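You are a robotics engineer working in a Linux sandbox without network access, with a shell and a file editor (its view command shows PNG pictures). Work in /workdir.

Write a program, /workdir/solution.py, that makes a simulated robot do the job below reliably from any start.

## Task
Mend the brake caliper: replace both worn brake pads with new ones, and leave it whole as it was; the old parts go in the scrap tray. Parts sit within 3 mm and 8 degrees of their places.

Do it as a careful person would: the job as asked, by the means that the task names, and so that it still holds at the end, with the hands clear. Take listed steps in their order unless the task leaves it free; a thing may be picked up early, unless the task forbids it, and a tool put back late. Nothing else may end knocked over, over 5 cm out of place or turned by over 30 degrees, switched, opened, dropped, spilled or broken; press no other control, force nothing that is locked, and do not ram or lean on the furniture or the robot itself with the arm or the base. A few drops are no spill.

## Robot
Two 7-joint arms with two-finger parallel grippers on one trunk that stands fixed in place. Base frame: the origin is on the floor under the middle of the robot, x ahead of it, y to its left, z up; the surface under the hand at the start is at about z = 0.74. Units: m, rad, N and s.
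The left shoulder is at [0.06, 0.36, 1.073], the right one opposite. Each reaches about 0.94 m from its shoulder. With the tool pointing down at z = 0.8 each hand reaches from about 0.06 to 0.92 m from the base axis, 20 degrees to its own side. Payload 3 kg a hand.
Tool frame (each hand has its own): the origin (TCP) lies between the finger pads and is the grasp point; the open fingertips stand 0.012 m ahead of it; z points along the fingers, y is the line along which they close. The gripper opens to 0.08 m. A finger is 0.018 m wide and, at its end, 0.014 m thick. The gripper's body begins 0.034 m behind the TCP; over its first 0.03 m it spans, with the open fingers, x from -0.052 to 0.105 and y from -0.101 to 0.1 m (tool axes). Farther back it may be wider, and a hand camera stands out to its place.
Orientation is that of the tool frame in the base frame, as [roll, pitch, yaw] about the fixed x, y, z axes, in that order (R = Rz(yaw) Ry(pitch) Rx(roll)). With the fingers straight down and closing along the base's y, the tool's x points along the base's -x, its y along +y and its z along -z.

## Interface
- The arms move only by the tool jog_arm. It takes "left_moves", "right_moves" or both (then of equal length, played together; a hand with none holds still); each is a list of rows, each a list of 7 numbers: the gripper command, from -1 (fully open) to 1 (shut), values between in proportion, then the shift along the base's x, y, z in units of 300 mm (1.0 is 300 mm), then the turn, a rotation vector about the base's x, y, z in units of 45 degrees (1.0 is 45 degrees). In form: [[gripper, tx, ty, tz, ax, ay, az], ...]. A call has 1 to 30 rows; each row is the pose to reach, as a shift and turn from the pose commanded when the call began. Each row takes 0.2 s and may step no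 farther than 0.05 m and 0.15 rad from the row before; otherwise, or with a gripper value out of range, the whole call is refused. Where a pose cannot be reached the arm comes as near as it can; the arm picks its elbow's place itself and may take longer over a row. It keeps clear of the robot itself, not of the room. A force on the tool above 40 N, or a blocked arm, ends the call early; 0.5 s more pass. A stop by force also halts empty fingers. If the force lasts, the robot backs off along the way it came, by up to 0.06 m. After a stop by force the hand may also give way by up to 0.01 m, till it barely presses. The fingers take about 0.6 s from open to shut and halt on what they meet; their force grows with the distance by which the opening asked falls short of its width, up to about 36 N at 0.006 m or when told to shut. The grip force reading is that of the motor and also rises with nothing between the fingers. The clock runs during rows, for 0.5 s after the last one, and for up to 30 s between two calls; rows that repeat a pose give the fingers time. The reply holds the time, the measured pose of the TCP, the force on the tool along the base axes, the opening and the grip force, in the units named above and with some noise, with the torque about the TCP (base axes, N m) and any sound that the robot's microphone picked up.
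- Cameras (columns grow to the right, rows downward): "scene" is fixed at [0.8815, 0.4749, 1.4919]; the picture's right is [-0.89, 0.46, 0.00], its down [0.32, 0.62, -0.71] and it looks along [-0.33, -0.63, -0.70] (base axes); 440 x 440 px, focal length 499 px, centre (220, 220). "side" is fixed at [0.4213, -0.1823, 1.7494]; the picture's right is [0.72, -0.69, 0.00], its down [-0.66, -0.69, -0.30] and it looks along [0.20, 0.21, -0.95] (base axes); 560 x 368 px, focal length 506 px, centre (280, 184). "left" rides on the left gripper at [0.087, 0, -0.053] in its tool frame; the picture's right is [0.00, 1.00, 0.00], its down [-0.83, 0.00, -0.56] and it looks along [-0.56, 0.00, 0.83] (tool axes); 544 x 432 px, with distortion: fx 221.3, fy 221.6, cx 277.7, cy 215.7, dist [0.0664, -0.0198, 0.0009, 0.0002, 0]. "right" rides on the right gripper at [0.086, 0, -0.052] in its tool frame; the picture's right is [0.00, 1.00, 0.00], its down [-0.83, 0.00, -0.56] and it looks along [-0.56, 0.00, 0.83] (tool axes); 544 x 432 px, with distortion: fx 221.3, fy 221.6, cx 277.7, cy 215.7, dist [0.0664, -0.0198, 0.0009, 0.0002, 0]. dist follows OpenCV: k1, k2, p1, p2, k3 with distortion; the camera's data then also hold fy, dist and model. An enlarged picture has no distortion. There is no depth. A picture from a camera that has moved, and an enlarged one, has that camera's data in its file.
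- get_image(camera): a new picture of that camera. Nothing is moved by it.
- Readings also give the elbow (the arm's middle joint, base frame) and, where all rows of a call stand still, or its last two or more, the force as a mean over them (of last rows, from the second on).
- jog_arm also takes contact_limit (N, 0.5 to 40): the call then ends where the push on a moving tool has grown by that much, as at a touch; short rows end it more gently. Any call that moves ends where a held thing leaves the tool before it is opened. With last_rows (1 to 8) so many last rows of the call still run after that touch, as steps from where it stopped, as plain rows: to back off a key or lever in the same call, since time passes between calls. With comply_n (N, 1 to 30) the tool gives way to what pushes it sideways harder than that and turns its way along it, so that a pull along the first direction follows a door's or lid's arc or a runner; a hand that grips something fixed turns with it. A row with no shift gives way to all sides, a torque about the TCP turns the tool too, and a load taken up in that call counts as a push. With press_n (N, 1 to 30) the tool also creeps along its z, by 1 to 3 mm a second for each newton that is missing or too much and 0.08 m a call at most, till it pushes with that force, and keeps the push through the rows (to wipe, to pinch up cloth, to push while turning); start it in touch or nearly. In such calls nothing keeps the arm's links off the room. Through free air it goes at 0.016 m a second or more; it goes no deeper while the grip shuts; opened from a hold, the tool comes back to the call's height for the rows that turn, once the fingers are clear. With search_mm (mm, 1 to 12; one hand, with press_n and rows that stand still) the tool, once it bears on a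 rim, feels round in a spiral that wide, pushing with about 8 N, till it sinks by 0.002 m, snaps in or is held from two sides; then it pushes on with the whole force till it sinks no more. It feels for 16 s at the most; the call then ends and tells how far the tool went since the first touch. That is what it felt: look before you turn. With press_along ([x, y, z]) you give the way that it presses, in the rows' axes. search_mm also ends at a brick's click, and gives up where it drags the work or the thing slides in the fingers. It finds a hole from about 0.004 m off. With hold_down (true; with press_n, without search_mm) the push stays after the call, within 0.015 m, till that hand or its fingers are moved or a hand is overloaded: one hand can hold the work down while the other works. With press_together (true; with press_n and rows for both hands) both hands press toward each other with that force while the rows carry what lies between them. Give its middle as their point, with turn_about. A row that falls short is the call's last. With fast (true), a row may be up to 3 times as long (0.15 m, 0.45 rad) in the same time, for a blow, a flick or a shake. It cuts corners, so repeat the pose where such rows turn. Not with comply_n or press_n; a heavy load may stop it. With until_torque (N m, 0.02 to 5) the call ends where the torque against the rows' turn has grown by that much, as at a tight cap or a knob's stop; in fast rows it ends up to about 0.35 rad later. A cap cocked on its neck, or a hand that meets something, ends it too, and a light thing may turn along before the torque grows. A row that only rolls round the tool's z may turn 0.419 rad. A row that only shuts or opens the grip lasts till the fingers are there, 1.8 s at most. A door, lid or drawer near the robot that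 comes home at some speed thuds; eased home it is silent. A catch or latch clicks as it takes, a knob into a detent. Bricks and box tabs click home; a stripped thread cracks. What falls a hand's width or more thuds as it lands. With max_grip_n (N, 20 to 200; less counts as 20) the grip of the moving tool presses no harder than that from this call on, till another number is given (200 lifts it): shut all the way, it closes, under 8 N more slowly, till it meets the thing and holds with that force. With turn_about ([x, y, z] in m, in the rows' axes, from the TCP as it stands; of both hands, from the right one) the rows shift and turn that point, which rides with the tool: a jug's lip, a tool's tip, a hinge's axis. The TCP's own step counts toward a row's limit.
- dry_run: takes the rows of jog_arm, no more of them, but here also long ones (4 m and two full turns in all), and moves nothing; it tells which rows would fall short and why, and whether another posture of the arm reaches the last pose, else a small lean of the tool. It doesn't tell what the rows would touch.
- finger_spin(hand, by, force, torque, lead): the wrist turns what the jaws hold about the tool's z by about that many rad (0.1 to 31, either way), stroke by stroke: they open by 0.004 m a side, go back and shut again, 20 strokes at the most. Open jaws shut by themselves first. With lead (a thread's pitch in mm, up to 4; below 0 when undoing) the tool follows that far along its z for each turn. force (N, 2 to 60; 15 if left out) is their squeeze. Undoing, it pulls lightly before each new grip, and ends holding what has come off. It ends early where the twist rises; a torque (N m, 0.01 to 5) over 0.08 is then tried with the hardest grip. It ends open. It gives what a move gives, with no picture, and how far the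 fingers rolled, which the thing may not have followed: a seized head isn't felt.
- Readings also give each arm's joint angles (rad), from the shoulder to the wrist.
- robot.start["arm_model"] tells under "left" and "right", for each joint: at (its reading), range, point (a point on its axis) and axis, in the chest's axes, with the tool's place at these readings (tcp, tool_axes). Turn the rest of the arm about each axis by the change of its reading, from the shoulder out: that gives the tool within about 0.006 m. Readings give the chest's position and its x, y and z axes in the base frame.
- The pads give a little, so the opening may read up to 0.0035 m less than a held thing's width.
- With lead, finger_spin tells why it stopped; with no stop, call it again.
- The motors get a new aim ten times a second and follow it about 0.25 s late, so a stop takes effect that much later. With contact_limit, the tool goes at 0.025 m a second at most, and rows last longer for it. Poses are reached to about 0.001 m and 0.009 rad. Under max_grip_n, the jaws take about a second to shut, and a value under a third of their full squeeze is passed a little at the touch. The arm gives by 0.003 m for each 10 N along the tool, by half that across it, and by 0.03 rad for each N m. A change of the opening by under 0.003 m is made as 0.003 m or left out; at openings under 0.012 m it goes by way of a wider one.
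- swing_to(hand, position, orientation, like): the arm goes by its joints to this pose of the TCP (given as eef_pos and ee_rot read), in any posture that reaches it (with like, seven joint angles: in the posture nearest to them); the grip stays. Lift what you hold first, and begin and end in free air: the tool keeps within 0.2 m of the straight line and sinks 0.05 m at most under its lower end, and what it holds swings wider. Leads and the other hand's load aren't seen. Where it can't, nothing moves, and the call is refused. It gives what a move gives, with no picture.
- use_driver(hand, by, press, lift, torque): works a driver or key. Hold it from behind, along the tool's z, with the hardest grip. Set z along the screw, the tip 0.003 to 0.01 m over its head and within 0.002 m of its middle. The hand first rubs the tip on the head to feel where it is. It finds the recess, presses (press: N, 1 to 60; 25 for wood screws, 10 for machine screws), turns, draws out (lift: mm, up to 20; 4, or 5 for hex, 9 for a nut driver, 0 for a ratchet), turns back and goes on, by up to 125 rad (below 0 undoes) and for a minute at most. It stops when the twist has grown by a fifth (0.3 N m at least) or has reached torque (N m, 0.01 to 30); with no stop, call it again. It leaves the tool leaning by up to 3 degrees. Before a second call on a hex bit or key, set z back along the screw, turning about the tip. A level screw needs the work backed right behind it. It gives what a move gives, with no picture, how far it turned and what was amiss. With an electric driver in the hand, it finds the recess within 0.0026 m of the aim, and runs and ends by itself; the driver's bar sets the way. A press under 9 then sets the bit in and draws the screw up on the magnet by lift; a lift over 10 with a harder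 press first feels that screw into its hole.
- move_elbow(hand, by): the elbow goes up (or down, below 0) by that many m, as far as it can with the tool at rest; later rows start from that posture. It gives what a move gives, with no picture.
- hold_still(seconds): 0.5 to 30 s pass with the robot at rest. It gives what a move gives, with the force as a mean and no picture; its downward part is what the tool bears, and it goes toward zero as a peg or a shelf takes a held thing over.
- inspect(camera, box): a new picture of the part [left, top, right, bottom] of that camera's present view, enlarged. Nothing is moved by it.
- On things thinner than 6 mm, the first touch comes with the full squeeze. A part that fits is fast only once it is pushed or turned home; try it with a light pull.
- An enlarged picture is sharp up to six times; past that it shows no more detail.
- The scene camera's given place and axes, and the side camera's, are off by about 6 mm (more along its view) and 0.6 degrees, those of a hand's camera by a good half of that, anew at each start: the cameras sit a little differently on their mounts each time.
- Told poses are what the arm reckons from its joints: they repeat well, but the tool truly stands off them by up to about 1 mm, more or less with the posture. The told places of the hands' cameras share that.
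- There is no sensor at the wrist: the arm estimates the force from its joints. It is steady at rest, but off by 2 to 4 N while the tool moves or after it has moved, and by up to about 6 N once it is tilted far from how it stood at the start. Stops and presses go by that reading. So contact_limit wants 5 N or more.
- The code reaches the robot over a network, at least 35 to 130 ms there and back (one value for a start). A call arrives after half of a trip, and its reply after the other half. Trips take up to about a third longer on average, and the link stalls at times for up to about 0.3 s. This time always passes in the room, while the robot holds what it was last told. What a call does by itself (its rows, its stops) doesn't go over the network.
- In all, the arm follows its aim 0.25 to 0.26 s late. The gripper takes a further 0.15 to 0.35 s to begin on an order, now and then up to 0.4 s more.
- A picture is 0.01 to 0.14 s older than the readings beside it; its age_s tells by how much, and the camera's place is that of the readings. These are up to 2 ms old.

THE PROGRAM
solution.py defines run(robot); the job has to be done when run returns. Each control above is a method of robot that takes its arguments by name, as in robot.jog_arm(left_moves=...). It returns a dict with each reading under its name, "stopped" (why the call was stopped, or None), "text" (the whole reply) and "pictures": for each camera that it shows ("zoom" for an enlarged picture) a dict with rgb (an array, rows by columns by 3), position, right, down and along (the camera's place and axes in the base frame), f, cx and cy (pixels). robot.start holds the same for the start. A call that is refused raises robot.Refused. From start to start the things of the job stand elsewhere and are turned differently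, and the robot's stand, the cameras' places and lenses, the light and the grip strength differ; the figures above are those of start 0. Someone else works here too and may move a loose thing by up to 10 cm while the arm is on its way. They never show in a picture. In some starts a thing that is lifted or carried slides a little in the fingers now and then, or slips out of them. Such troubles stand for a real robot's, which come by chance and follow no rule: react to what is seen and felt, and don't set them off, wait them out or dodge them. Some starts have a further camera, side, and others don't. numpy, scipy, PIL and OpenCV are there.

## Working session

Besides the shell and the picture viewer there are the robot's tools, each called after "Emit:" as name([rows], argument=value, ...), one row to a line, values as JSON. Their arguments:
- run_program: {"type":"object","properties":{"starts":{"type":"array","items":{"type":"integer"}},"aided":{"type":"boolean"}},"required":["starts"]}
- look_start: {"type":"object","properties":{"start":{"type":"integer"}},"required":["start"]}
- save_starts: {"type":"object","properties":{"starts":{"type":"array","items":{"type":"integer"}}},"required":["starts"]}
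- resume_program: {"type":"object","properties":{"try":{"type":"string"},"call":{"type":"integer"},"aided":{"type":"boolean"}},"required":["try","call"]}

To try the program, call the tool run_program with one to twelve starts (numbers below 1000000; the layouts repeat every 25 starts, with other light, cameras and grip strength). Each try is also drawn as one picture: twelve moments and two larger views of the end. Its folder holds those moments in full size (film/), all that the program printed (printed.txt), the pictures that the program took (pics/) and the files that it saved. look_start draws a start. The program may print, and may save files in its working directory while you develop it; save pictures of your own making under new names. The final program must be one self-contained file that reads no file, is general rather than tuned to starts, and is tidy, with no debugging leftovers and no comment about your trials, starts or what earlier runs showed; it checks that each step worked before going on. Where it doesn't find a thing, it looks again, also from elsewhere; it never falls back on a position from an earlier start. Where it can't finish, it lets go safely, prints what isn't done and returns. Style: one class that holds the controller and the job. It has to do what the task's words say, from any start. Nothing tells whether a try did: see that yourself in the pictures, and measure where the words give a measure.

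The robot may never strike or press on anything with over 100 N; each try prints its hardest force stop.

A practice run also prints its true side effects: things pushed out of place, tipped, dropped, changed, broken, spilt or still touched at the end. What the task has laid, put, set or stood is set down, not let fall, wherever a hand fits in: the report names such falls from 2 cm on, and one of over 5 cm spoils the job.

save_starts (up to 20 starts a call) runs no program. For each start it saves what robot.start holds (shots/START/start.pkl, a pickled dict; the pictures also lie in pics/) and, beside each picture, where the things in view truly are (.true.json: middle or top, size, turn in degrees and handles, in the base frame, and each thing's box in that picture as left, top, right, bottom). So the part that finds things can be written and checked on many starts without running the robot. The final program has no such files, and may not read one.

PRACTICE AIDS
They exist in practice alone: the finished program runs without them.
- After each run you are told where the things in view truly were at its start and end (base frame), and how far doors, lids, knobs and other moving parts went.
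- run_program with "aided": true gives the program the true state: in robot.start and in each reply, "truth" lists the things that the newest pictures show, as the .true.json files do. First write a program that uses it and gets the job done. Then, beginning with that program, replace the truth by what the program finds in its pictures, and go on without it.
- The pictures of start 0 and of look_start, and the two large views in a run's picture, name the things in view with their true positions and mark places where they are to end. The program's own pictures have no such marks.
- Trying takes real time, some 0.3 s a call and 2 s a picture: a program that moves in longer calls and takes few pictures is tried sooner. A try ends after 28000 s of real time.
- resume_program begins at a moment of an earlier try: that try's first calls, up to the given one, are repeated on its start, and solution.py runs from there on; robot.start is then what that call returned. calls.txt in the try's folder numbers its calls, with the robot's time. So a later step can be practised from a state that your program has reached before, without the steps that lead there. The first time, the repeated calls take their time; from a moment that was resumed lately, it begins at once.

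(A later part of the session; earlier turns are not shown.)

```bash
cd /workdir; cat dev/wrap.py; cat tools/rep.py; cat tools/lg.sh; cat tools/sv.py; cat dev/aid1.py | head -80; ls runs* tries* 2>/dev/null | tail -20
```

```text
"""development wrapper: logs calls, fits and truth; the job itself never sees the truth"""
import sys, os, pickle, traceback, importlib, time
sys.path[:0]=['/workdir']
import numpy as np, cv2
import job
importlib.reload(job)
from job import *
np.set_printoptions(precision=1,suppress=True,linewidth=250)
def six(M):
    import warnings
    with warnings.catch_warnings():
        warnings.simplefilter('ignore'); return np.r_[M[:3,3],Rotation.from_matrix(M[:3,:3]).as_euler('xyz',degrees=True)]
class Spy:
    def __init__(s,robot):
        s.r=robot; s.start=robot.start; s.Refused=robot.Refused; s.log=open('log.txt','w'); s.n=0; s.known={}; s.truth=None; s.events=[]; s.t=0
    def say(s,*a): print(*a,file=s.log,flush=True)
    def __getattr__(s,name):
        f=getattr(s.r,name)
        def call(**kw):
            s.n+=1
            try: q=f(**kw)
            except Exception as e: s.say(s.n,name,'EXC',e); raise
            st=[fr.name for fr in traceback.extract_stack() if fr.filename.endswith('job.py')][2:]
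            s.t=q.get('clock',s.t)
            if name in('jog_arm','move_elbow','swing_to'):
                h=kw.get('hand') or ('left' if 'left_moves' in kw else 'right')
                extra=[l for l in q['text'].split('\n') if l and not l.startswith(('left_','right_','clock','chest','left joints allow','right joints allow','stops so far'))]
                P=pose(*np.array(q[h+'_eef_pos'])*1000,*np.degrees(q[h+'_ee_rot']))
                s.say(s.n,'/'.join(x for x in st if x not in('move','carry','work')),h[0],'t',q['clock'],six(P@DOWN),'F',np.array(q[h+'_contact_force']),'w %.1f g %.0f'%(q[h+'_grip_width']*1000,q[h+'_finger_force']),'ey %.2f'%q[h+'_elbow'][1],' | '.join(x[:110] for x in extra))
            elif name=='dry_run':
                if 'fall short' in q['text']: s.say(s.n,'dry_run',q['text'][:150].replace('\n',' '))
            else:
                s.say(s.n,'LOOK','/'.join(st[2:]))
                s.truth=q.get('truth')
                for t in s.truth or ():
                    if 'centre' in t and t['name']!='leaflet':
                        k=(t['name'],tuple(t['centre']),t['yaw'],t['tilt'])
                        if k not in s.known: s.say('        T',*k)
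                        s.known[k]=1
            return q
        return call
def run(robot, tweak=None):
    spy=Spy(robot); fits=[]; views=[]; real=job.fit; names={id(v):k for k,v in vars(job).items() if isinstance(v,SimpleNamespace)}
    def fit(looks,guess,pivot,spread):
        F,sc=real(looks,guess,pivot,spread); v,body,others=looks[0]; nm=names.get(id(body),'fingers')
        st=[fr.name for fr in traceback.extract_stack() if fr.filename.endswith('job.py') and fr.name not in('measure','<genexpr>')]
        if not hasattr(v,'k'):
            v.k=len(views); views.append(dict(rgb=v.rgb,focal=v.focal,centre=v.centre,eye=v.eye,tool=v.tool,width=v.width,call=spy.n,truth=spy.truth))
        P,_=visible_edges(v,body,F,others)
        fits.append(dict(k=v.k,name=nm,by=st[-1],F=F,score=sc,guess=guess,pivot=pivot,spread=spread,px=project(v,apply(inv(v.eye)@F,P)),others=[(names.get(id(b)),w) for b,w in others]))
        if st[-1]!='scan' or sc>.35: spy.say('      fit v%d'%v.k,st[-1],nm,'%.2f'%sc,six(F),'d',six(inv(pivot)@F@inv(guess)@pivot))
        return F,sc
    job.fit=fit
    def pr(*a): spy.say('PRINT',*a); print(f'[{spy.n}]',*[str(x)[:110] for x in a])
    job.print=pr
    try:
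        if tweak: tweak(job,spy)
        else: job.run(spy)
    except Exception:
        spy.say(traceback.format_exc()); print(traceback.format_exc()[-500:])
    finally:
        job.fit=real; pickle.dump(dict(views=views,fits=fits),open('fits.pkl','wb'))
def edit(*pairs, path='/workdir/job.py'):
    s=open(path).read()
    for a,b in zip(pairs[::2],pairs[1::2]):
        assert s.count(a)==1,(s.count(a),a)
        s=s.replace(a,b)
    open(path,'w').write(s)
def between(start,end,new,path='/workdir/job.py'):
    s=open(path).read(); assert s.count(start)==1,(s.count(start),start); i=s.index(start); j=s.index(end,i+1)
    open(path,'w').write(s[:i]+new+s[j:])
#!/bin/bash
# lg.sh run from to : log lines of calls from..to
awk -v a=$2 -v b=$3 '/^[0-9]+ /{n=$1} n>=a&&n<=b' /workdir/runs/$1/log.txt | grep -v "^[0-9]* LOOK" | sed -E 's/  +/ /g; s/stopped in row ([0-9]+) \((left|right) hand\): the force on the tool changed.*/TOUCH\1/; s/ ey -?[0-9.]+//' | cut -c1-${4:-170}
"""sv.py COLS SCALE run:v1,v2 ... -> /tmp/a.png with the best fit of each body overlaid"""
import sys; sys.path[:0]=['/workdir/tools']
import pickle, glob, numpy as np, cv2
from montage import montage
cols,scale=int(sys.argv[1]),float(sys.argv[2]); ims=[]; lab=[]
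for a in sys.argv[3:]:
    r,ids=a.split(':'); D=pickle.load(open(f'/workdir/runs/{r}/fits.pkl','rb'))
    for i in ids.split(','):
        raw=i.endswith('r'); i=int(i.rstrip('r'))%len(D['views']); v=D['views'][i]; im=((v['rgb']/255.)**.75*255).astype(np.uint8).copy(); best={}
        for f in D['fits']:
            if f['k']==i and f['score']>best.get(f['name'],{'score':-9})['score']: best[f['name']]=f
        for f,c in zip(best.values(),[(0,255,0),(255,0,255),(0,255,255),(255,255,0)]):
            if not raw:
                for x,y in f['px']: cv2.circle(im,(int(x*16),int(y*16)),14,c,-1,cv2.LINE_AA,4)
        ims.append(im); lab.append(f"{r} v{i} c{v['call']} "+' '.join(f"{f['by']} {n} {f['score']:.2f}" for n,f in best.items()))
montage(ims,'/tmp/a.png',cols,scale,lab)
import sys, os, pickle, re
import numpy as np, cv2
from scipy.spatial.transform import Rotation as Rot
np.set_printoptions(precision=2, suppress=True, linewidth=220)
inv = np.linalg.inv
def T(x=0, y=0, z=0, rx=0, ry=0, rz=0):
    M = np.eye(4); M[:3,:3] = Rot.from_euler('xyz', [rx, ry, rz], degrees=True).as_matrix(); M[:3,3] = x, y, z; return M
DOWN = T(ry=180)
def six(M): return np.r_[M[:3,3], Rot.from_matrix(M[:3,:3]).as_euler('xyz', degrees=True)]
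class A:
    def __init__(s, robot):
        s.robot = robot; s.last = robot.start; s.log = open('log.txt', 'w'); s.data = []; s.known = {}
        s.aim = {h: s.pose(h) for h in ('left', 'right')}; s.jaw = {'left': 80, 'right': 80}
    def say(s, *a): print(*a, file=s.log, flush=True)
    def pose(s, h):
        return T(*np.array(s.last[h+'_eef_pos'])*1000, *np.degrees(s.last[h+'_ee_rot']))
    def row(s, h, M):
        A = s.aim[h]
        return [float(v) for v in (np.clip(1-s.jaw[h]/40, -1, 1), *(M[:3,3]-A[:3,3])/300, *Rot.from_matrix(M[:3,:3]@A[:3,:3].T).as_rotvec()/(np.pi/4))]
    def go(s, h, M=None, jaw=None, step=40, hold=0, tag='', **kw):
        A = s.aim[h]; M = A if M is None else M
        if jaw is not None: s.jaw[h] = jaw
        r = np.array(s.row(h, M)); n = max(1, int(np.ceil(max(np.linalg.norm(r[1:4])*300/step, np.linalg.norm(r[4:])*np.pi/4/0.13))))
        if n + hold > 30:
            H = np.eye(4); H[:3,3] = (A[:3,3]+M[:3,3])/2; H[:3,:3] = Rot.from_rotvec(r[4:]*np.pi/8).as_matrix()@A[:3,:3]
            if s.go(h, H, step=step, tag=tag, **kw): return s.last['stopped']
            return s.go(h, M, step=step, hold=hold, tag=tag, **kw)
        rows = [[r[0], *map(float, r[1:]*k/n)] for k in list(range(1, n+1)) + [n]*hold]
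        s.last = q = s.robot.jog_arm(**{h+'_moves': rows}, **kw)
        extra = [l for l in q['text'].split('\n') if not l.startswith(('left_', 'right_', 'clock', 'chest', 'left joints allow', 'right joints allow'))]
        s.say('  ', tag, h[0], 't', q['clock'], six(s.pose(h)@DOWN), 'err', M[:3,3]-s.pose(h)[:3,3], 'F', q[h+'_contact_force'], 'w', q[h+'_grip_width'], 'g', q[h+'_finger_force'], extra or '')
        s.aim[h] = s.pose(h) if q['stopped'] or 'out of reach' in q['text'] else M
        return q['stopped']
    def settle(s, h, M, n=2):
        for i in range(n):
            P = s.pose(h); N = s.aim[h].copy(); N[:3,3] += M[:3,3]-P[:3,3]; N[:3,:3] = M[:3,:3]@P[:3,:3].T@N[:3,:3]
            s.go(h, N, tag='settle')
    def reach(s, h, poses):
        return 'fall short' not in s.robot.dry_run(**{h+'_moves': [s.row(h, M) for M in poses]})['text']
    def look(s, h, tag, X=None, half=90):
        r = s.robot.get_image(camera=h); p = r['pictures'][h]; z = None
        if X is not None:
            d = np.array(X)/1000 - p['position']; u = p['f']*(d@p['right'])/(d@p['along'])+p['cx']; v = p['f']*(d@p['down'])/(d@p['along'])+p['cy']
            hh = half*432/544; u = np.clip(u, half, 544-half); v = np.clip(v, hh, 432-hh)
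            z = s.robot.inspect(camera=h, box=[float(u-half), float(v-hh), float(u+half), float(v+hh)])['pictures']['zoom']
        s.data.append(dict(h=h, tag=tag, tool=s.pose(h), w=s.last[h+'_grip_width']*1000, full=p, zoom=z, truth=r['truth']))
        s.say('LOOK', tag, len(s.data)-1)
        for t in r['truth']:
            if 'centre' in t:
                k = (t['name'], tuple(t['centre']), t['yaw'], t['tilt'])
                if k not in s.known: s.say('      T', *k)
                s.known[k] = 1
        return r['truth']
    def near(s, tr, name, X):
        c = [t for t in tr if t['name'] == name and 'centre' in t]
        t = min(c, key=lambda t: np.linalg.norm(np.array(t['centre'])*1000-X))
        return np.array(t['centre'])*1000, t
    def over(s, h, M, z=900, jaw=None):
        A = s.aim[h].copy()
        if A[2,3] < z-5: A[2,3] = z; s.go(h, A, step=20)
        B = M.copy(); B[2,3] = max(z, M[2,3]); s.go(h, B, jaw=jaw)
    def use(s, h):
        o = 'left' if h == 'right' else 'right'
        if s.aim[o][2,3] < 990:
            s.go(o, T(z=60)@s.aim[o]); s.go(o, T(480, 360 if o == 'left' else -360, 1010)@DOWN)
    def main(s):
        t = [t for t in s.robot.start['truth'] if t['name'] == 'dust cover'][0]
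        C = np.array(t['centre'][:2] + [0.81])*1000; K = T(*C); s.say('C', C)
        lean = {}
        for h in ('left', 'right'):
            for l in (0, 8, 16, 24):
                if s.reach(h, [K@T(25, 0, z)@T(ry=-l)@DOWN for z in (90, 15)]): break
            lean[h] = l
        s.say('lean', lean)
        main = 'right' if C[1] < 15 else 'left'; sy = -1 if main == 'right' else 1
        for h in (('left', 'right') if main == 'right' else ('right', 'left')):
            s.use(h); o = 1 if h == 'left' else -1
            s.over(h, K@T(-150, o*100, 130)@DOWN)
            s.look(h, 'high')
            for w in (72, 45, 18):
016_start25
016_start4
016_start5
016_start6
016_start7
016_start8
016_start9
017_start25
017_start3
018_start5
019_start5
020_start5
021_start0
021_start1
021_start10
021_start11
021_start25
021_start3
021_start7
021_start8
```

```bash
cd /workdir; grep -n "fit_pin\|PRINT" runs/021_start0/log.txt | sed -E 's/  +/ /g' | cut -c1-220; echo; grep -n "fit_pin\|PRINT" runs/021_start1/log.txt | sed -E 's/  +/ /g' | cut -c1-260 | head -40
```

```text
307:238 fit_pin/slide_in/line_up/travel/shift r t 296.4 [465.7 -54.4 825.3 0. 4.4 3.2] F [ 0.3 0.5 -1.3] w 10.6 g 35 ey -0.28 
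308:239 fit_pin/slide_in/line_up/travel r t 297.6 [546.5 -60. 825.6 0.2 -0. 0.6] F [-0.8 0.6 -1.2] w 10.6 g 36 ey -0.28 
313:241 fit_pin/slide_in/approach r t 298.8 [557.4 -59.7 825.2 0.1 0.8 0.7] F [-1.3 -0.3 -1.1] w 10.6 g 36 ey -0.28 
314:242 fit_pin/slide_in/approach r t 299.6 [561.4 -59.5 825.4 0.1 0.8 0.7] F [-1.3 1.1 -0.7] w 10.6 g 36 ey -0.28 
315:243 fit_pin/slide_in/approach r t 300.4 [564.8 -59.4 825.2 0.1 0.8 0.2] F [-0.5 0.5 0.1] w 10.6 g 36 ey -0.28 
316:244 fit_pin/slide_in r t 303.9 [599.2 -59.3 824.9 0.1 0.8 0.2] F [ 1.1 1. -1. ] w 10.6 g 36 ey -0.28 stopped in row 14 (right hand): the force on the tool changed by as much as was asked; the commanded pose now 
317:245 fit_pin/snap_home/shift r t 306.7 [622.1 -59.2 824.6 -0.5 1.5 0.2] F [-19.9 -4.3 2.7] w 10.6 g 36 ey -0.28 heard: snap
318:246 fit_pin/snap_home r t 307.5 [622. -59.3 824.8 -0.5 1.7 0.2] F [-1.1 -0.2 -3.1] w 10.6 g 36 ey -0.28 
319:247 fit_pin/leave_seated/let_go/open_to r t 308.9 [622. -59.2 824.9 -0.5 1.7 0.7] F [-0.7 0.2 -0.4] w 13.7 g 0 ey -0.28 
320:248 fit_pin/leave_seated/let_go/shift r t 310.3 [621.8 -59.7 873.8 -0.5 1.6 0.6] F [-0.5 0.3 -1. ] w 13.7 g 0 ey -0.29 

307:238 fit_pin/slide_in/line_up/travel/shift r t 279.0 [564.5 -4.5 825.3 0. 4.5 2.9] F [0.1 2. 1. ] w 10.8 g 30 ey -0.26 
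308:239 fit_pin/slide_in/line_up/travel r t 280.2 [645.8 -9.3 825.7 0.2 0.3 0.2] F [0.5 1. 0.1] w 10.8 g 29 ey -0.25 
313:241 fit_pin/slide_in/approach r t 281.2 [656.8 -8.8 825.2 0.1 0.1 0.2] F [ 1. 2. -0.3] w 10.8 g 30 ey -0.25 
314:242 fit_pin/slide_in/approach r t 282.0 [662. -8.5 825.9 0.1 0.1 0.2] F [-0.5 2. -0.1] w 10.8 g 30 ey -0.25 
315:243 fit_pin/slide_in/approach r t 282.7 [665.6 -9.1 825. 0.1 0.1 0.2] F [0.5 0.9 0.3] w 10.8 g 30 ey -0.25 
316:244 fit_pin/slide_in r t 286.1 [699.1 -8.6 825.2 -0.5 0.5 0.5] F [ 0.9 1.3 -1.4] w 10.8 g 30 ey -0.24 stopped in row 14 (right hand): the force on the tool changed by as much as was asked; the commanded pose now 
317:245 fit_pin/snap_home/shift r t 288.9 [721.7 -8.6 824.3 -0.4 0.5 0.2] F [-23.8 -7.3 2.9] w 10.8 g 30 ey -0.24 
318:246 fit_pin/snap_home r t 289.6 [721.6 -9. 824.5 -0.2 0.2 0.4] F [ 1.3 0.7 -1.4] w 10.8 g 30 ey -0.24 
319:247 fit_pin/snap_home/shift r t 291.1 [721.7 -8.8 824.5 -0.4 0.4 0.2] F [-4.8 0.4 2.1] w 10.8 g 30 ey -0.24 stopped in row 4 (right hand): the force on the tool changed by as much as was asked; the commanded pose now l
320:248 fit_pin/snap_home r t 291.8 [721.7 -8.8 824.5 -0.4 0.4 0.2] F [-4.9 0.2 2.5] w 10.8 g 30 ey -0.24 
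321:PRINT pad pin: the pad pin did not snap in
327: File "/workdir/job.py", line 833, in fit_pin
344: self.carry(arm, self.pin, self.fit_pin)
```

```bash
cd /workdir; ls runs/021_start0 runs/021_start0/film; cat runs/021_start0/printed.txt | head; tail -5 runs/021_start0/calls.txt
```

```text
runs/021_start0:
calls.txt
film
film.png
fits.pkl
log.txt
pics
printed.txt
solution.py

runs/021_start0/film:
00_0s.png
01_25s.png
02_42s.png
03_66s.png
04_89s.png
05_106s.png
06_132s.png
07_156s.png
08_199s.png
09_250s.png
10_293s.png
11_343s.png
269 335.7 s jog_arm
270 337.1 s jog_arm
271 337.2 s inspect
272 340.3 s jog_arm
273 343.1 s jog_arm
```

```bash
cd /workdir; for s in 0 1 3 7 8 10 11 25; do echo "== $s"; f=runs/021_start$s/log.txt; grep -m1 "calibrate CALIPER" $f | cut -c1-100; awk '/fit_pad\/leave_seated\/confirm/{p=1} /^[0-9]+ (fit_pin|pick)/{p=0} p' $f | grep -E "T new|confirm NEW|T .*pad" | sed -E 's/  +/ /g' | cut -c1-150; echo spring tries $(grep -c "fit_spring/slide_in [lr]" $f) pad tries $(grep -c "fit_pad/slide_in [lr]" $f); done
```

```text
== 0
      fit v2 calibrate CALIPER 0.62 [654.8 -58.8 810.1   0.    0.   -0. ] d [-0.4  1.8 -4.6  0.   0.
spring tries 1 pad tries 2
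== 1
      fit v2 calibrate CALIPER 0.63 [754.9  -8.6 810.5   0.   -0.    0.2] d [ 4.2  5.1  0.2  0.  -0.
spring tries 1 pad tries 2
== 3
      fit v2 calibrate CALIPER 0.64 [604.7 -59.9 809.6   0.   -0.   -0.2] d [-6.4 -3.4  2.2 -0.   0.
spring tries 1 pad tries 2
== 7
      fit v2 calibrate CALIPER 0.64 [655.8  90.2 809.8   0.   -0.    0. ] d [-1.4  0.5 -2.7  0.  -0.
spring tries 21 pad tries 2
== 8
      fit v2 calibrate CALIPER 0.62 [754.7  39.7 810.   -0.    0.   -0.2] d [ 1.6 -1.7  0.3 -0.   0.
spring tries 1 pad tries 2
== 10
      fit v2 calibrate CALIPER 0.62 [604.8  40.3 809.5  -0.    0.    0. ] d [-1.  -0.1  0.5 -0.   0.
spring tries 1 pad tries 2
== 11
      fit v2 calibrate CALIPER 0.64 [604.3  90.1 809.5  -0.    0.   -0.1] d [ 4.5  0.9 -1.1 -0.   0.
spring tries 1 pad tries 2
== 25
      fit v2 calibrate CALIPER 0.61 [654.5 -60.8 810.   -0.    0.    0.2] d [-4.   1.1 -1.2 -0.   0.
spring tries 1 pad tries 2
```

```bash
cd /workdir; for s in 0 1 3 7 8 10 11 25; do echo "== $s"; f=runs/021_start$s/log.txt; grep -E "confirm NEW" $f | sed -E 's/  +/ /g' | cut -c1-150; grep -E "T .*pad" $f | tail -4 | sed -E 's/  +/ /g'; done; tools/lg.sh 021_start7 180 225 200
```

```text
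== 0
 fit v26 confirm NEW_PAD 0.65 [ 663.7 -59.7 810.1 0.1 1. -179.7] d [1. 0.3 0.7 0.1 1. 0.1]
 fit v30 confirm NEW_PAD 0.59 [645.3 -60. 810.1 0.1 -0.7 0.1] d [ 0.1 -0.5 0.7 0.1 -0.7 -0.1]
 T pad spring (0.654, -0.06, 0.849) -90.0 0
 T pad spring (0.654, -0.059, 0.816) -90.0 0
 T pad pin (0.575, -0.061, 0.819) -89.0 91
 T pad pin (0.649, -0.06, 0.819) -89.0 91
== 1
 fit v26 confirm NEW_PAD 0.68 [ 763.8 -9.4 810.4 0. 1.4 -179.9] d [ 0.8 -0.5 0.1 0. 1.4 -0.1]
 fit v30 confirm NEW_PAD 0.58 [745.4 -9.4 810.5 -0.1 -0.6 0.1] d [ 0.1 0.5 0.3 -0.1 -0.6 -0.1]
 T new brake pad (0.749, -0.01, 0.8) -90.0 0
 T pad spring (0.754, -0.011, 0.848) -90.0 0
 T pad pin (0.675, -0.01, 0.819) -90.0 90
PRINT pad pin: the pad pin did not snap in
== 3
 fit v26 confirm NEW_PAD 0.66 [ 613.7 -60.1 809.6 -0.1 1.3 -180. ] d [ 0.7 0.4 0.3 -0.1 1.3 0. ]
 fit v30 confirm NEW_PAD 0.60 [595.3 -59.9 810. 0. 0. -0.8] d [ 0.2 -0.2 0.7 0. 0. -0.8]
 T new brake pad (0.597, -0.061, 0.862) -90.0 1
 T new brake pad (0.598, -0.06, 0.8) -90.0 1
 T pad spring (0.605, -0.061, 0.848) -90.0 0
 T pad pin (0.524, -0.059, 0.819) -90.0 90
== 7
 fit v26 confirm NEW_PAD 0.63 [ 663.5 89.5 810.8 0.1 2.9 -179.9] d [0.8 0.3 0.6 0.1 2.9 0. ]
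 fit v30 confirm NEW_PAD 0.60 [645.7 89.1 810.8 0.1 -0.2 0. ] d [ 0.4 -0.6 0.6 0.1 -0.2 -0. ]
 T new brake pad (0.648, 0.09, 0.8) -90.0 1
 T pad spring (0.654, 0.09, 0.816) -90.0 0
 T pad pin (0.575, 0.09, 0.819) -90.0 90
PRINT pad pin: the pad pin did not snap in
== 8
 fit v26 confirm NEW_PAD 0.64 [ 763.8 39.9 811. -0.1 1.2 -180. ] d [ 0.8 0.2 0.8 -0.1 1.2 -0. ]
 fit v30 confirm NEW_PAD 0.62 [745.4 40.1 810.6 -0. -0.9 0. ] d [ 0.3 0. 0.5 -0. -0.9 -0. ]
 T new brake pad (0.746, 0.041, 0.861) -90.0 1
 T new brake pad (0.749, 0.04, 0.8) -90.0 0
 T pad spring (0.754, 0.04, 0.849) -90.0 0
 T pad pin (0.675, 0.041, 0.819) -90.0 90
== 10
 fit v26 confirm NEW_PAD 0.65 [ 613.7 40.4 810.1 -0.2 1. -179.8] d [ 0.7 0.1 0.6 -0.2 1. 0.2]
 fit v30 confirm NEW_PAD 0.59 [595.4 40. 810.1 0. 0.3 -0.1] d [ 0.3 -0.5 0.6 0. 0.3 -0.2]
 T pad spring (0.605, 0.041, 0.848) -90.0 0
 T pad spring (0.606, 0.04, 0.816) -90.0 0
 T pad pin (0.526, 0.04, 0.818) -90.0 90
 T pad pin (0.599, 0.04, 0.819) -90.0 91
== 11
 fit v26 confirm NEW_PAD 0.60 [613.5 90.9 810.1 -0.1 1.2 179.9] d [ 0.8 -0.6 0.5 -0.1 1.2 0. ]
 fit v30 confirm NEW_PAD 0.48 [595.3 91.1 810.3 -0.2 -0.4 -0. ] d [ 0.5 0.7 0.7 -0.2 -0.4 0.1]
 T pad spring (0.605, 0.09, 0.849) -90.0 0
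 T pad spring (0.605, 0.09, 0.816) -91.0 0
 T pad pin (0.524, 0.09, 0.818) -90.0 90
 T pad pin (0.599, 0.09, 0.819) -88.0 91
== 25
 fit v26 confirm NEW_PAD 0.65 [ 663.3 -60.4 810.3 -0. 2.5 -180. ] d [ 0.9 0.2 0.4 -0. 2.5 0.1]
 fit v30 confirm NEW_PAD 0.60 [645.2 -60.4 810.7 0.1 -1.2 0. ] d [ 0.3 -0.2 0.8 0.1 -1.2 0.1]
 T new brake pad (0.649, -0.06, 0.8) -90.0 0
 T pad spring (0.653, -0.06, 0.848) -90.0 0
 T pad pin (0.575, -0.06, 0.819) -89.0 91
 T pad pin (0.649, -0.06, 0.819) -90.0 91
 fit v27 scan RACKED_PAD 0.64 [627.8 359.1 785.1 0. 3. 0.2] d [-5. -1.3 -0.9 0. -0. 0.2]
 fit v27 scan RACKED_PAD 0.40 [ 629.6 359.3 784.9 -0. 3. -178.1] d [ 3.1 1.1 -1.1 -0. -0. 1.9]
181 pick/find/travel l t 220.0 [628.4 359.2 853.4 -0.2 3. 0. ] F [-1.1 -0.6 -1.1] w 37.6 g 0 
182 pick/find/travel l t 220.8 [628.5 359.2 848. -0.2 2.9 0. ] F [-1.4 -0.6 0. ] w 37.6 g 0 
 fit v28 find RACKED_PAD 0.62 [627.2 358.7 785.8 -0. 2.7 0.1] d [-0.5 -0.4 0.7 -0. -0.3 -0.1]
184 pick/approach l t 222.1 [627.6 358.5 826.3 -0.2 2.9 0. ] F [-1.6 -0.6 -0.6] w 37.6 g 0 
185 pick/approach l t 222.9 [627.5 359.2 824.1 -0.2 2.9 0. ] F [-1.7 -0.5 0. ] w 37.6 g 0 
186 pick/approach l t 223.7 [628.4 358.4 819. 0.1 2.4 0. ] F [-2.2 -0.9 -0.4] w 37.6 g 0 
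187 pick l t 225.0 [628.2 358.9 801.5 0.1 2.5 0.1] F [-2.2 -0.5 1. ] w 37.6 g 0 
188 pick l t 226.0 [628.3 358.9 801.5 0.1 2.5 0.1] F [-2.4 -0.7 1.2] w 19.5 g 33 
189 pick l t 227.0 [628.3 358.9 801.5 0.1 2.5 0.1] F [-2.3 -0.6 1.1] w 19.5 g 33 
190 pick/shift l t 229.3 [627.2 359.4 861.5 0.1 2.5 0.1] F [-1.4 -1.5 -2.4] w 19.5 g 33 
191 fit_pad/slide_in/line_up/travel/shift l t 230.5 [628.1 359.1 895.4 0.1 2.5 -0. ] F [-0.6 -0.4 -1.8] w 19.5 g 33 
192 fit_pad/slide_in/line_up/travel l t 232.4 [645.5 90.4 894.6 -0.1 -0.2 -0.3] F [-2.6 0.1 -1. ] w 19.5 g 33 
193 fit_pad/slide_in/line_up/travel l t 233.2 [645.2 89.9 885.7 -0.3 -0.2 -0.3] F [-2.5 -1. 0.6] w 19.5 g 33 
 T new brake pad (0.648, 0.09, 0.86) -90.0 1
 fit v29 measure_grip NEW_PAD 0.71 [644.7 89.7 870. -0.4 0.4 -0.2] d [ 0.2 0.2 -0.2 0. 0.3 0.1]
 fit v29 line_up CALIPER 0.62 [655. 89.5 810. 0. -0. 0.1] d [-0. -0.3 -0.3 -0. -0. 0. ]
195 fit_pad/slide_in/approach l t 234.3 [646.4 90.2 875.2 0.1 -0.6 -0.3] F [-1.3 -1.2 -1. ] w 19.5 g 33 
196 fit_pad/slide_in/approach l t 235.1 [647.5 89.2 871.4 0. -0.5 0.2] F [-1.6 -1.9 -0.6] w 19.5 g 33 
197 fit_pad/slide_in/approach l t 235.9 [646.3 89.4 868. 0. -0.5 0.2] F [-1.6 -1.1 -0.3] w 19.5 g 34 
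198 fit_pad/slide_in l t 239.7 [646.6 89.3 825.4 0.1 -0.5 0.2] F [-1.5 0.5 1.4] w 19.5 g 33 TOUCH15
199 fit_pad/shift l t 240.4 [646.7 89.3 825.5 0.1 -0.4 0.2] F [-3.6 0.6 0. ] w 19.5 g 33 
200 fit_pad/shift l t 241.2 [646.6 89.4 826.7 0. -0.5 0.2] F [-1.1 0.3 -0.1] w 19.5 g 33 
201 fit_pad/shift l t 242.2 [646.5 89.1 825.6 0.1 -0.6 0.2] F [-1.1 0. 2.9] w 19.5 g 33 
202 fit_pad/leave_seated/let_go/open_to l t 243.9 [646.8 90. 825.5 0. -0.6 0.2] F [-2.5 2.4 5.4] w 29.4 g 0 
203 fit_pad/leave_seated/let_go/shift l t 245.3 [646. 89.7 871.6 0.1 -0.6 0.2] F [-1.2 0.6 -1.3] w 29.7 g 0 
 T new brake pad (0.649, 0.09, 0.8) -90.0 2
 fit v30 confirm NEW_PAD 0.60 [645.7 89.1 810.8 0.1 -0.2 0. ] d [ 0.4 -0.6 0.6 0.1 -0.2 -0. ]
205 pick/find/travel l t 246.9 [516.2 9.7 853.9 0. -0.3 -0.1] F [-1. -0.6 0.2] w 73.9 g 0 
206 pick/find/travel l t 248.1 [516.7 9.1 805.6 -0.1 -0.2 -0.2] F [-1.2 -1.4 0.5] w 73.9 g 0 
 fit v31 find SPRING 0.64 [516. 9.3 739.4 -0. -0.2 0.1] d [-0.2 0.1 -0.6 -0. -0.1 -0. ]
208 pick/approach l t 249.4 [516.1 9.7 782.4 0. -0.2 -0.2] F [-1.4 -1.5 0.9] w 73.9 g 0 
209 pick/approach l t 250.2 [515.9 8.4 778.5 0. -0.2 -0.2] F [-1.5 0.2 0.6] w 73.9 g 0 
210 pick/approach l t 250.9 [516.3 9.7 774.3 0. -0.1 0.3] F [-1. -0.7 -0.6] w 73.9 g 0 
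211 pick l t 252.3 [516.2 9.6 756.2 0. -0.1 0.3] F [-0.8 -0.2 0.8] w 73.9 g 0 
212 pick l t 254.0 [516.2 9.6 756.4 0. -0.1 0.3] F [-0.6 -0.2 0.8] w 51.2 g 33 
213 pick l t 254.9 [516.2 9.6 756.4 0. -0.1 0.3] F [-0.7 -0.3 0.8] w 51.2 g 32 
214 pick/shift l t 256.5 [516. 10.1 791.3 0. -0.1 0.3] F [-0.5 -0.1 -1.1] w 51.2 g 33 
215 fit_spring/slide_in/line_up/travel/shift l t 258.1 [515.9 9.8 859.5 0. -0.1 0.3] F [-0.6 -1.3 -1.2] w 51.2 g 33 
216 fit_spring/slide_in/line_up/travel l t 259.7 [655.7 89.7 859.5 0. 0. 0.2] F [-2.5 -1.1 -0.4] w 51.2 g 33 
 T pad spring (0.655, 0.09, 0.85) -90.0 0
 fit v32 measure_grip SPRING 0.69 [655.4 89.4 843.2 0.1 -0.1 -0. ] d [ 0. 0.3 -0.5 -0.1 -0.1 0.1]
 fit v32 line_up CALIPER 0.61 [654.9 89.7 810. 0. -0. 0.1] d [-0.1 -0. -0.2 -0. -0. 0. ]
218 fit_spring/slide_in/approach l t 260.8 [655.6 90. 856.7 0.1 0. 0.2] F [-1.9 -1.2 0.1] w 51.2 g 33 
219 fit_spring/slide_in/approach l t 261.6 [655.6 90. 852.3 0.1 0. 0.2] F [-2. -2.5 0.1] w 51.2 g 33 
220 fit_spring/slide_in/approach l t 262.3 [655.1 89.4 849. 0.1 0. 0.2] F [-1.6 -1.9 -1.3] w 51.2 g 32 
221 fit_spring/slide_in l t 263.5 [655.8 89.5 845.3 0.1 0. 0.2] F [-1.9 -0.9 -0.8] w 51.2 g 33 TOUCH3
222 fit_spring/slide_in l t 264.2 [654. 89.7 848.1 -0.4 0.6 0.7] F [-1.7 -0.3 -1.1] w 51.2 g 33 
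223 fit_spring/slide_in/line_up/travel l t 265.0 [655.2 90.1 861.6 -0.4 0.6 0.7] F [-1.2 -2.3 -1.3] w 51.2 g 33 
 T pad spring (0.655, 0.09, 0.852) -90.0 1
 fit v33 measure_grip SPRING 0.73 [654.4 90.2 845.2 -0.2 0.4 0.4] d [ 0. -0. -0. -0.1 -0.1 0. ]
 fit v33 line_up CALIPER 0.62 [654.8 89.7 810.1 0. -0. 0.1] d [-0.2 -0. -0.2 -0. -0. -0. ]
225 fit_spring/slide_in/approach l t 266.1 [656.2 90.2 856.4 -0.4 0.5 0.7] F [-0.5 -0.6 0.3] w 51.2 g 33 
```

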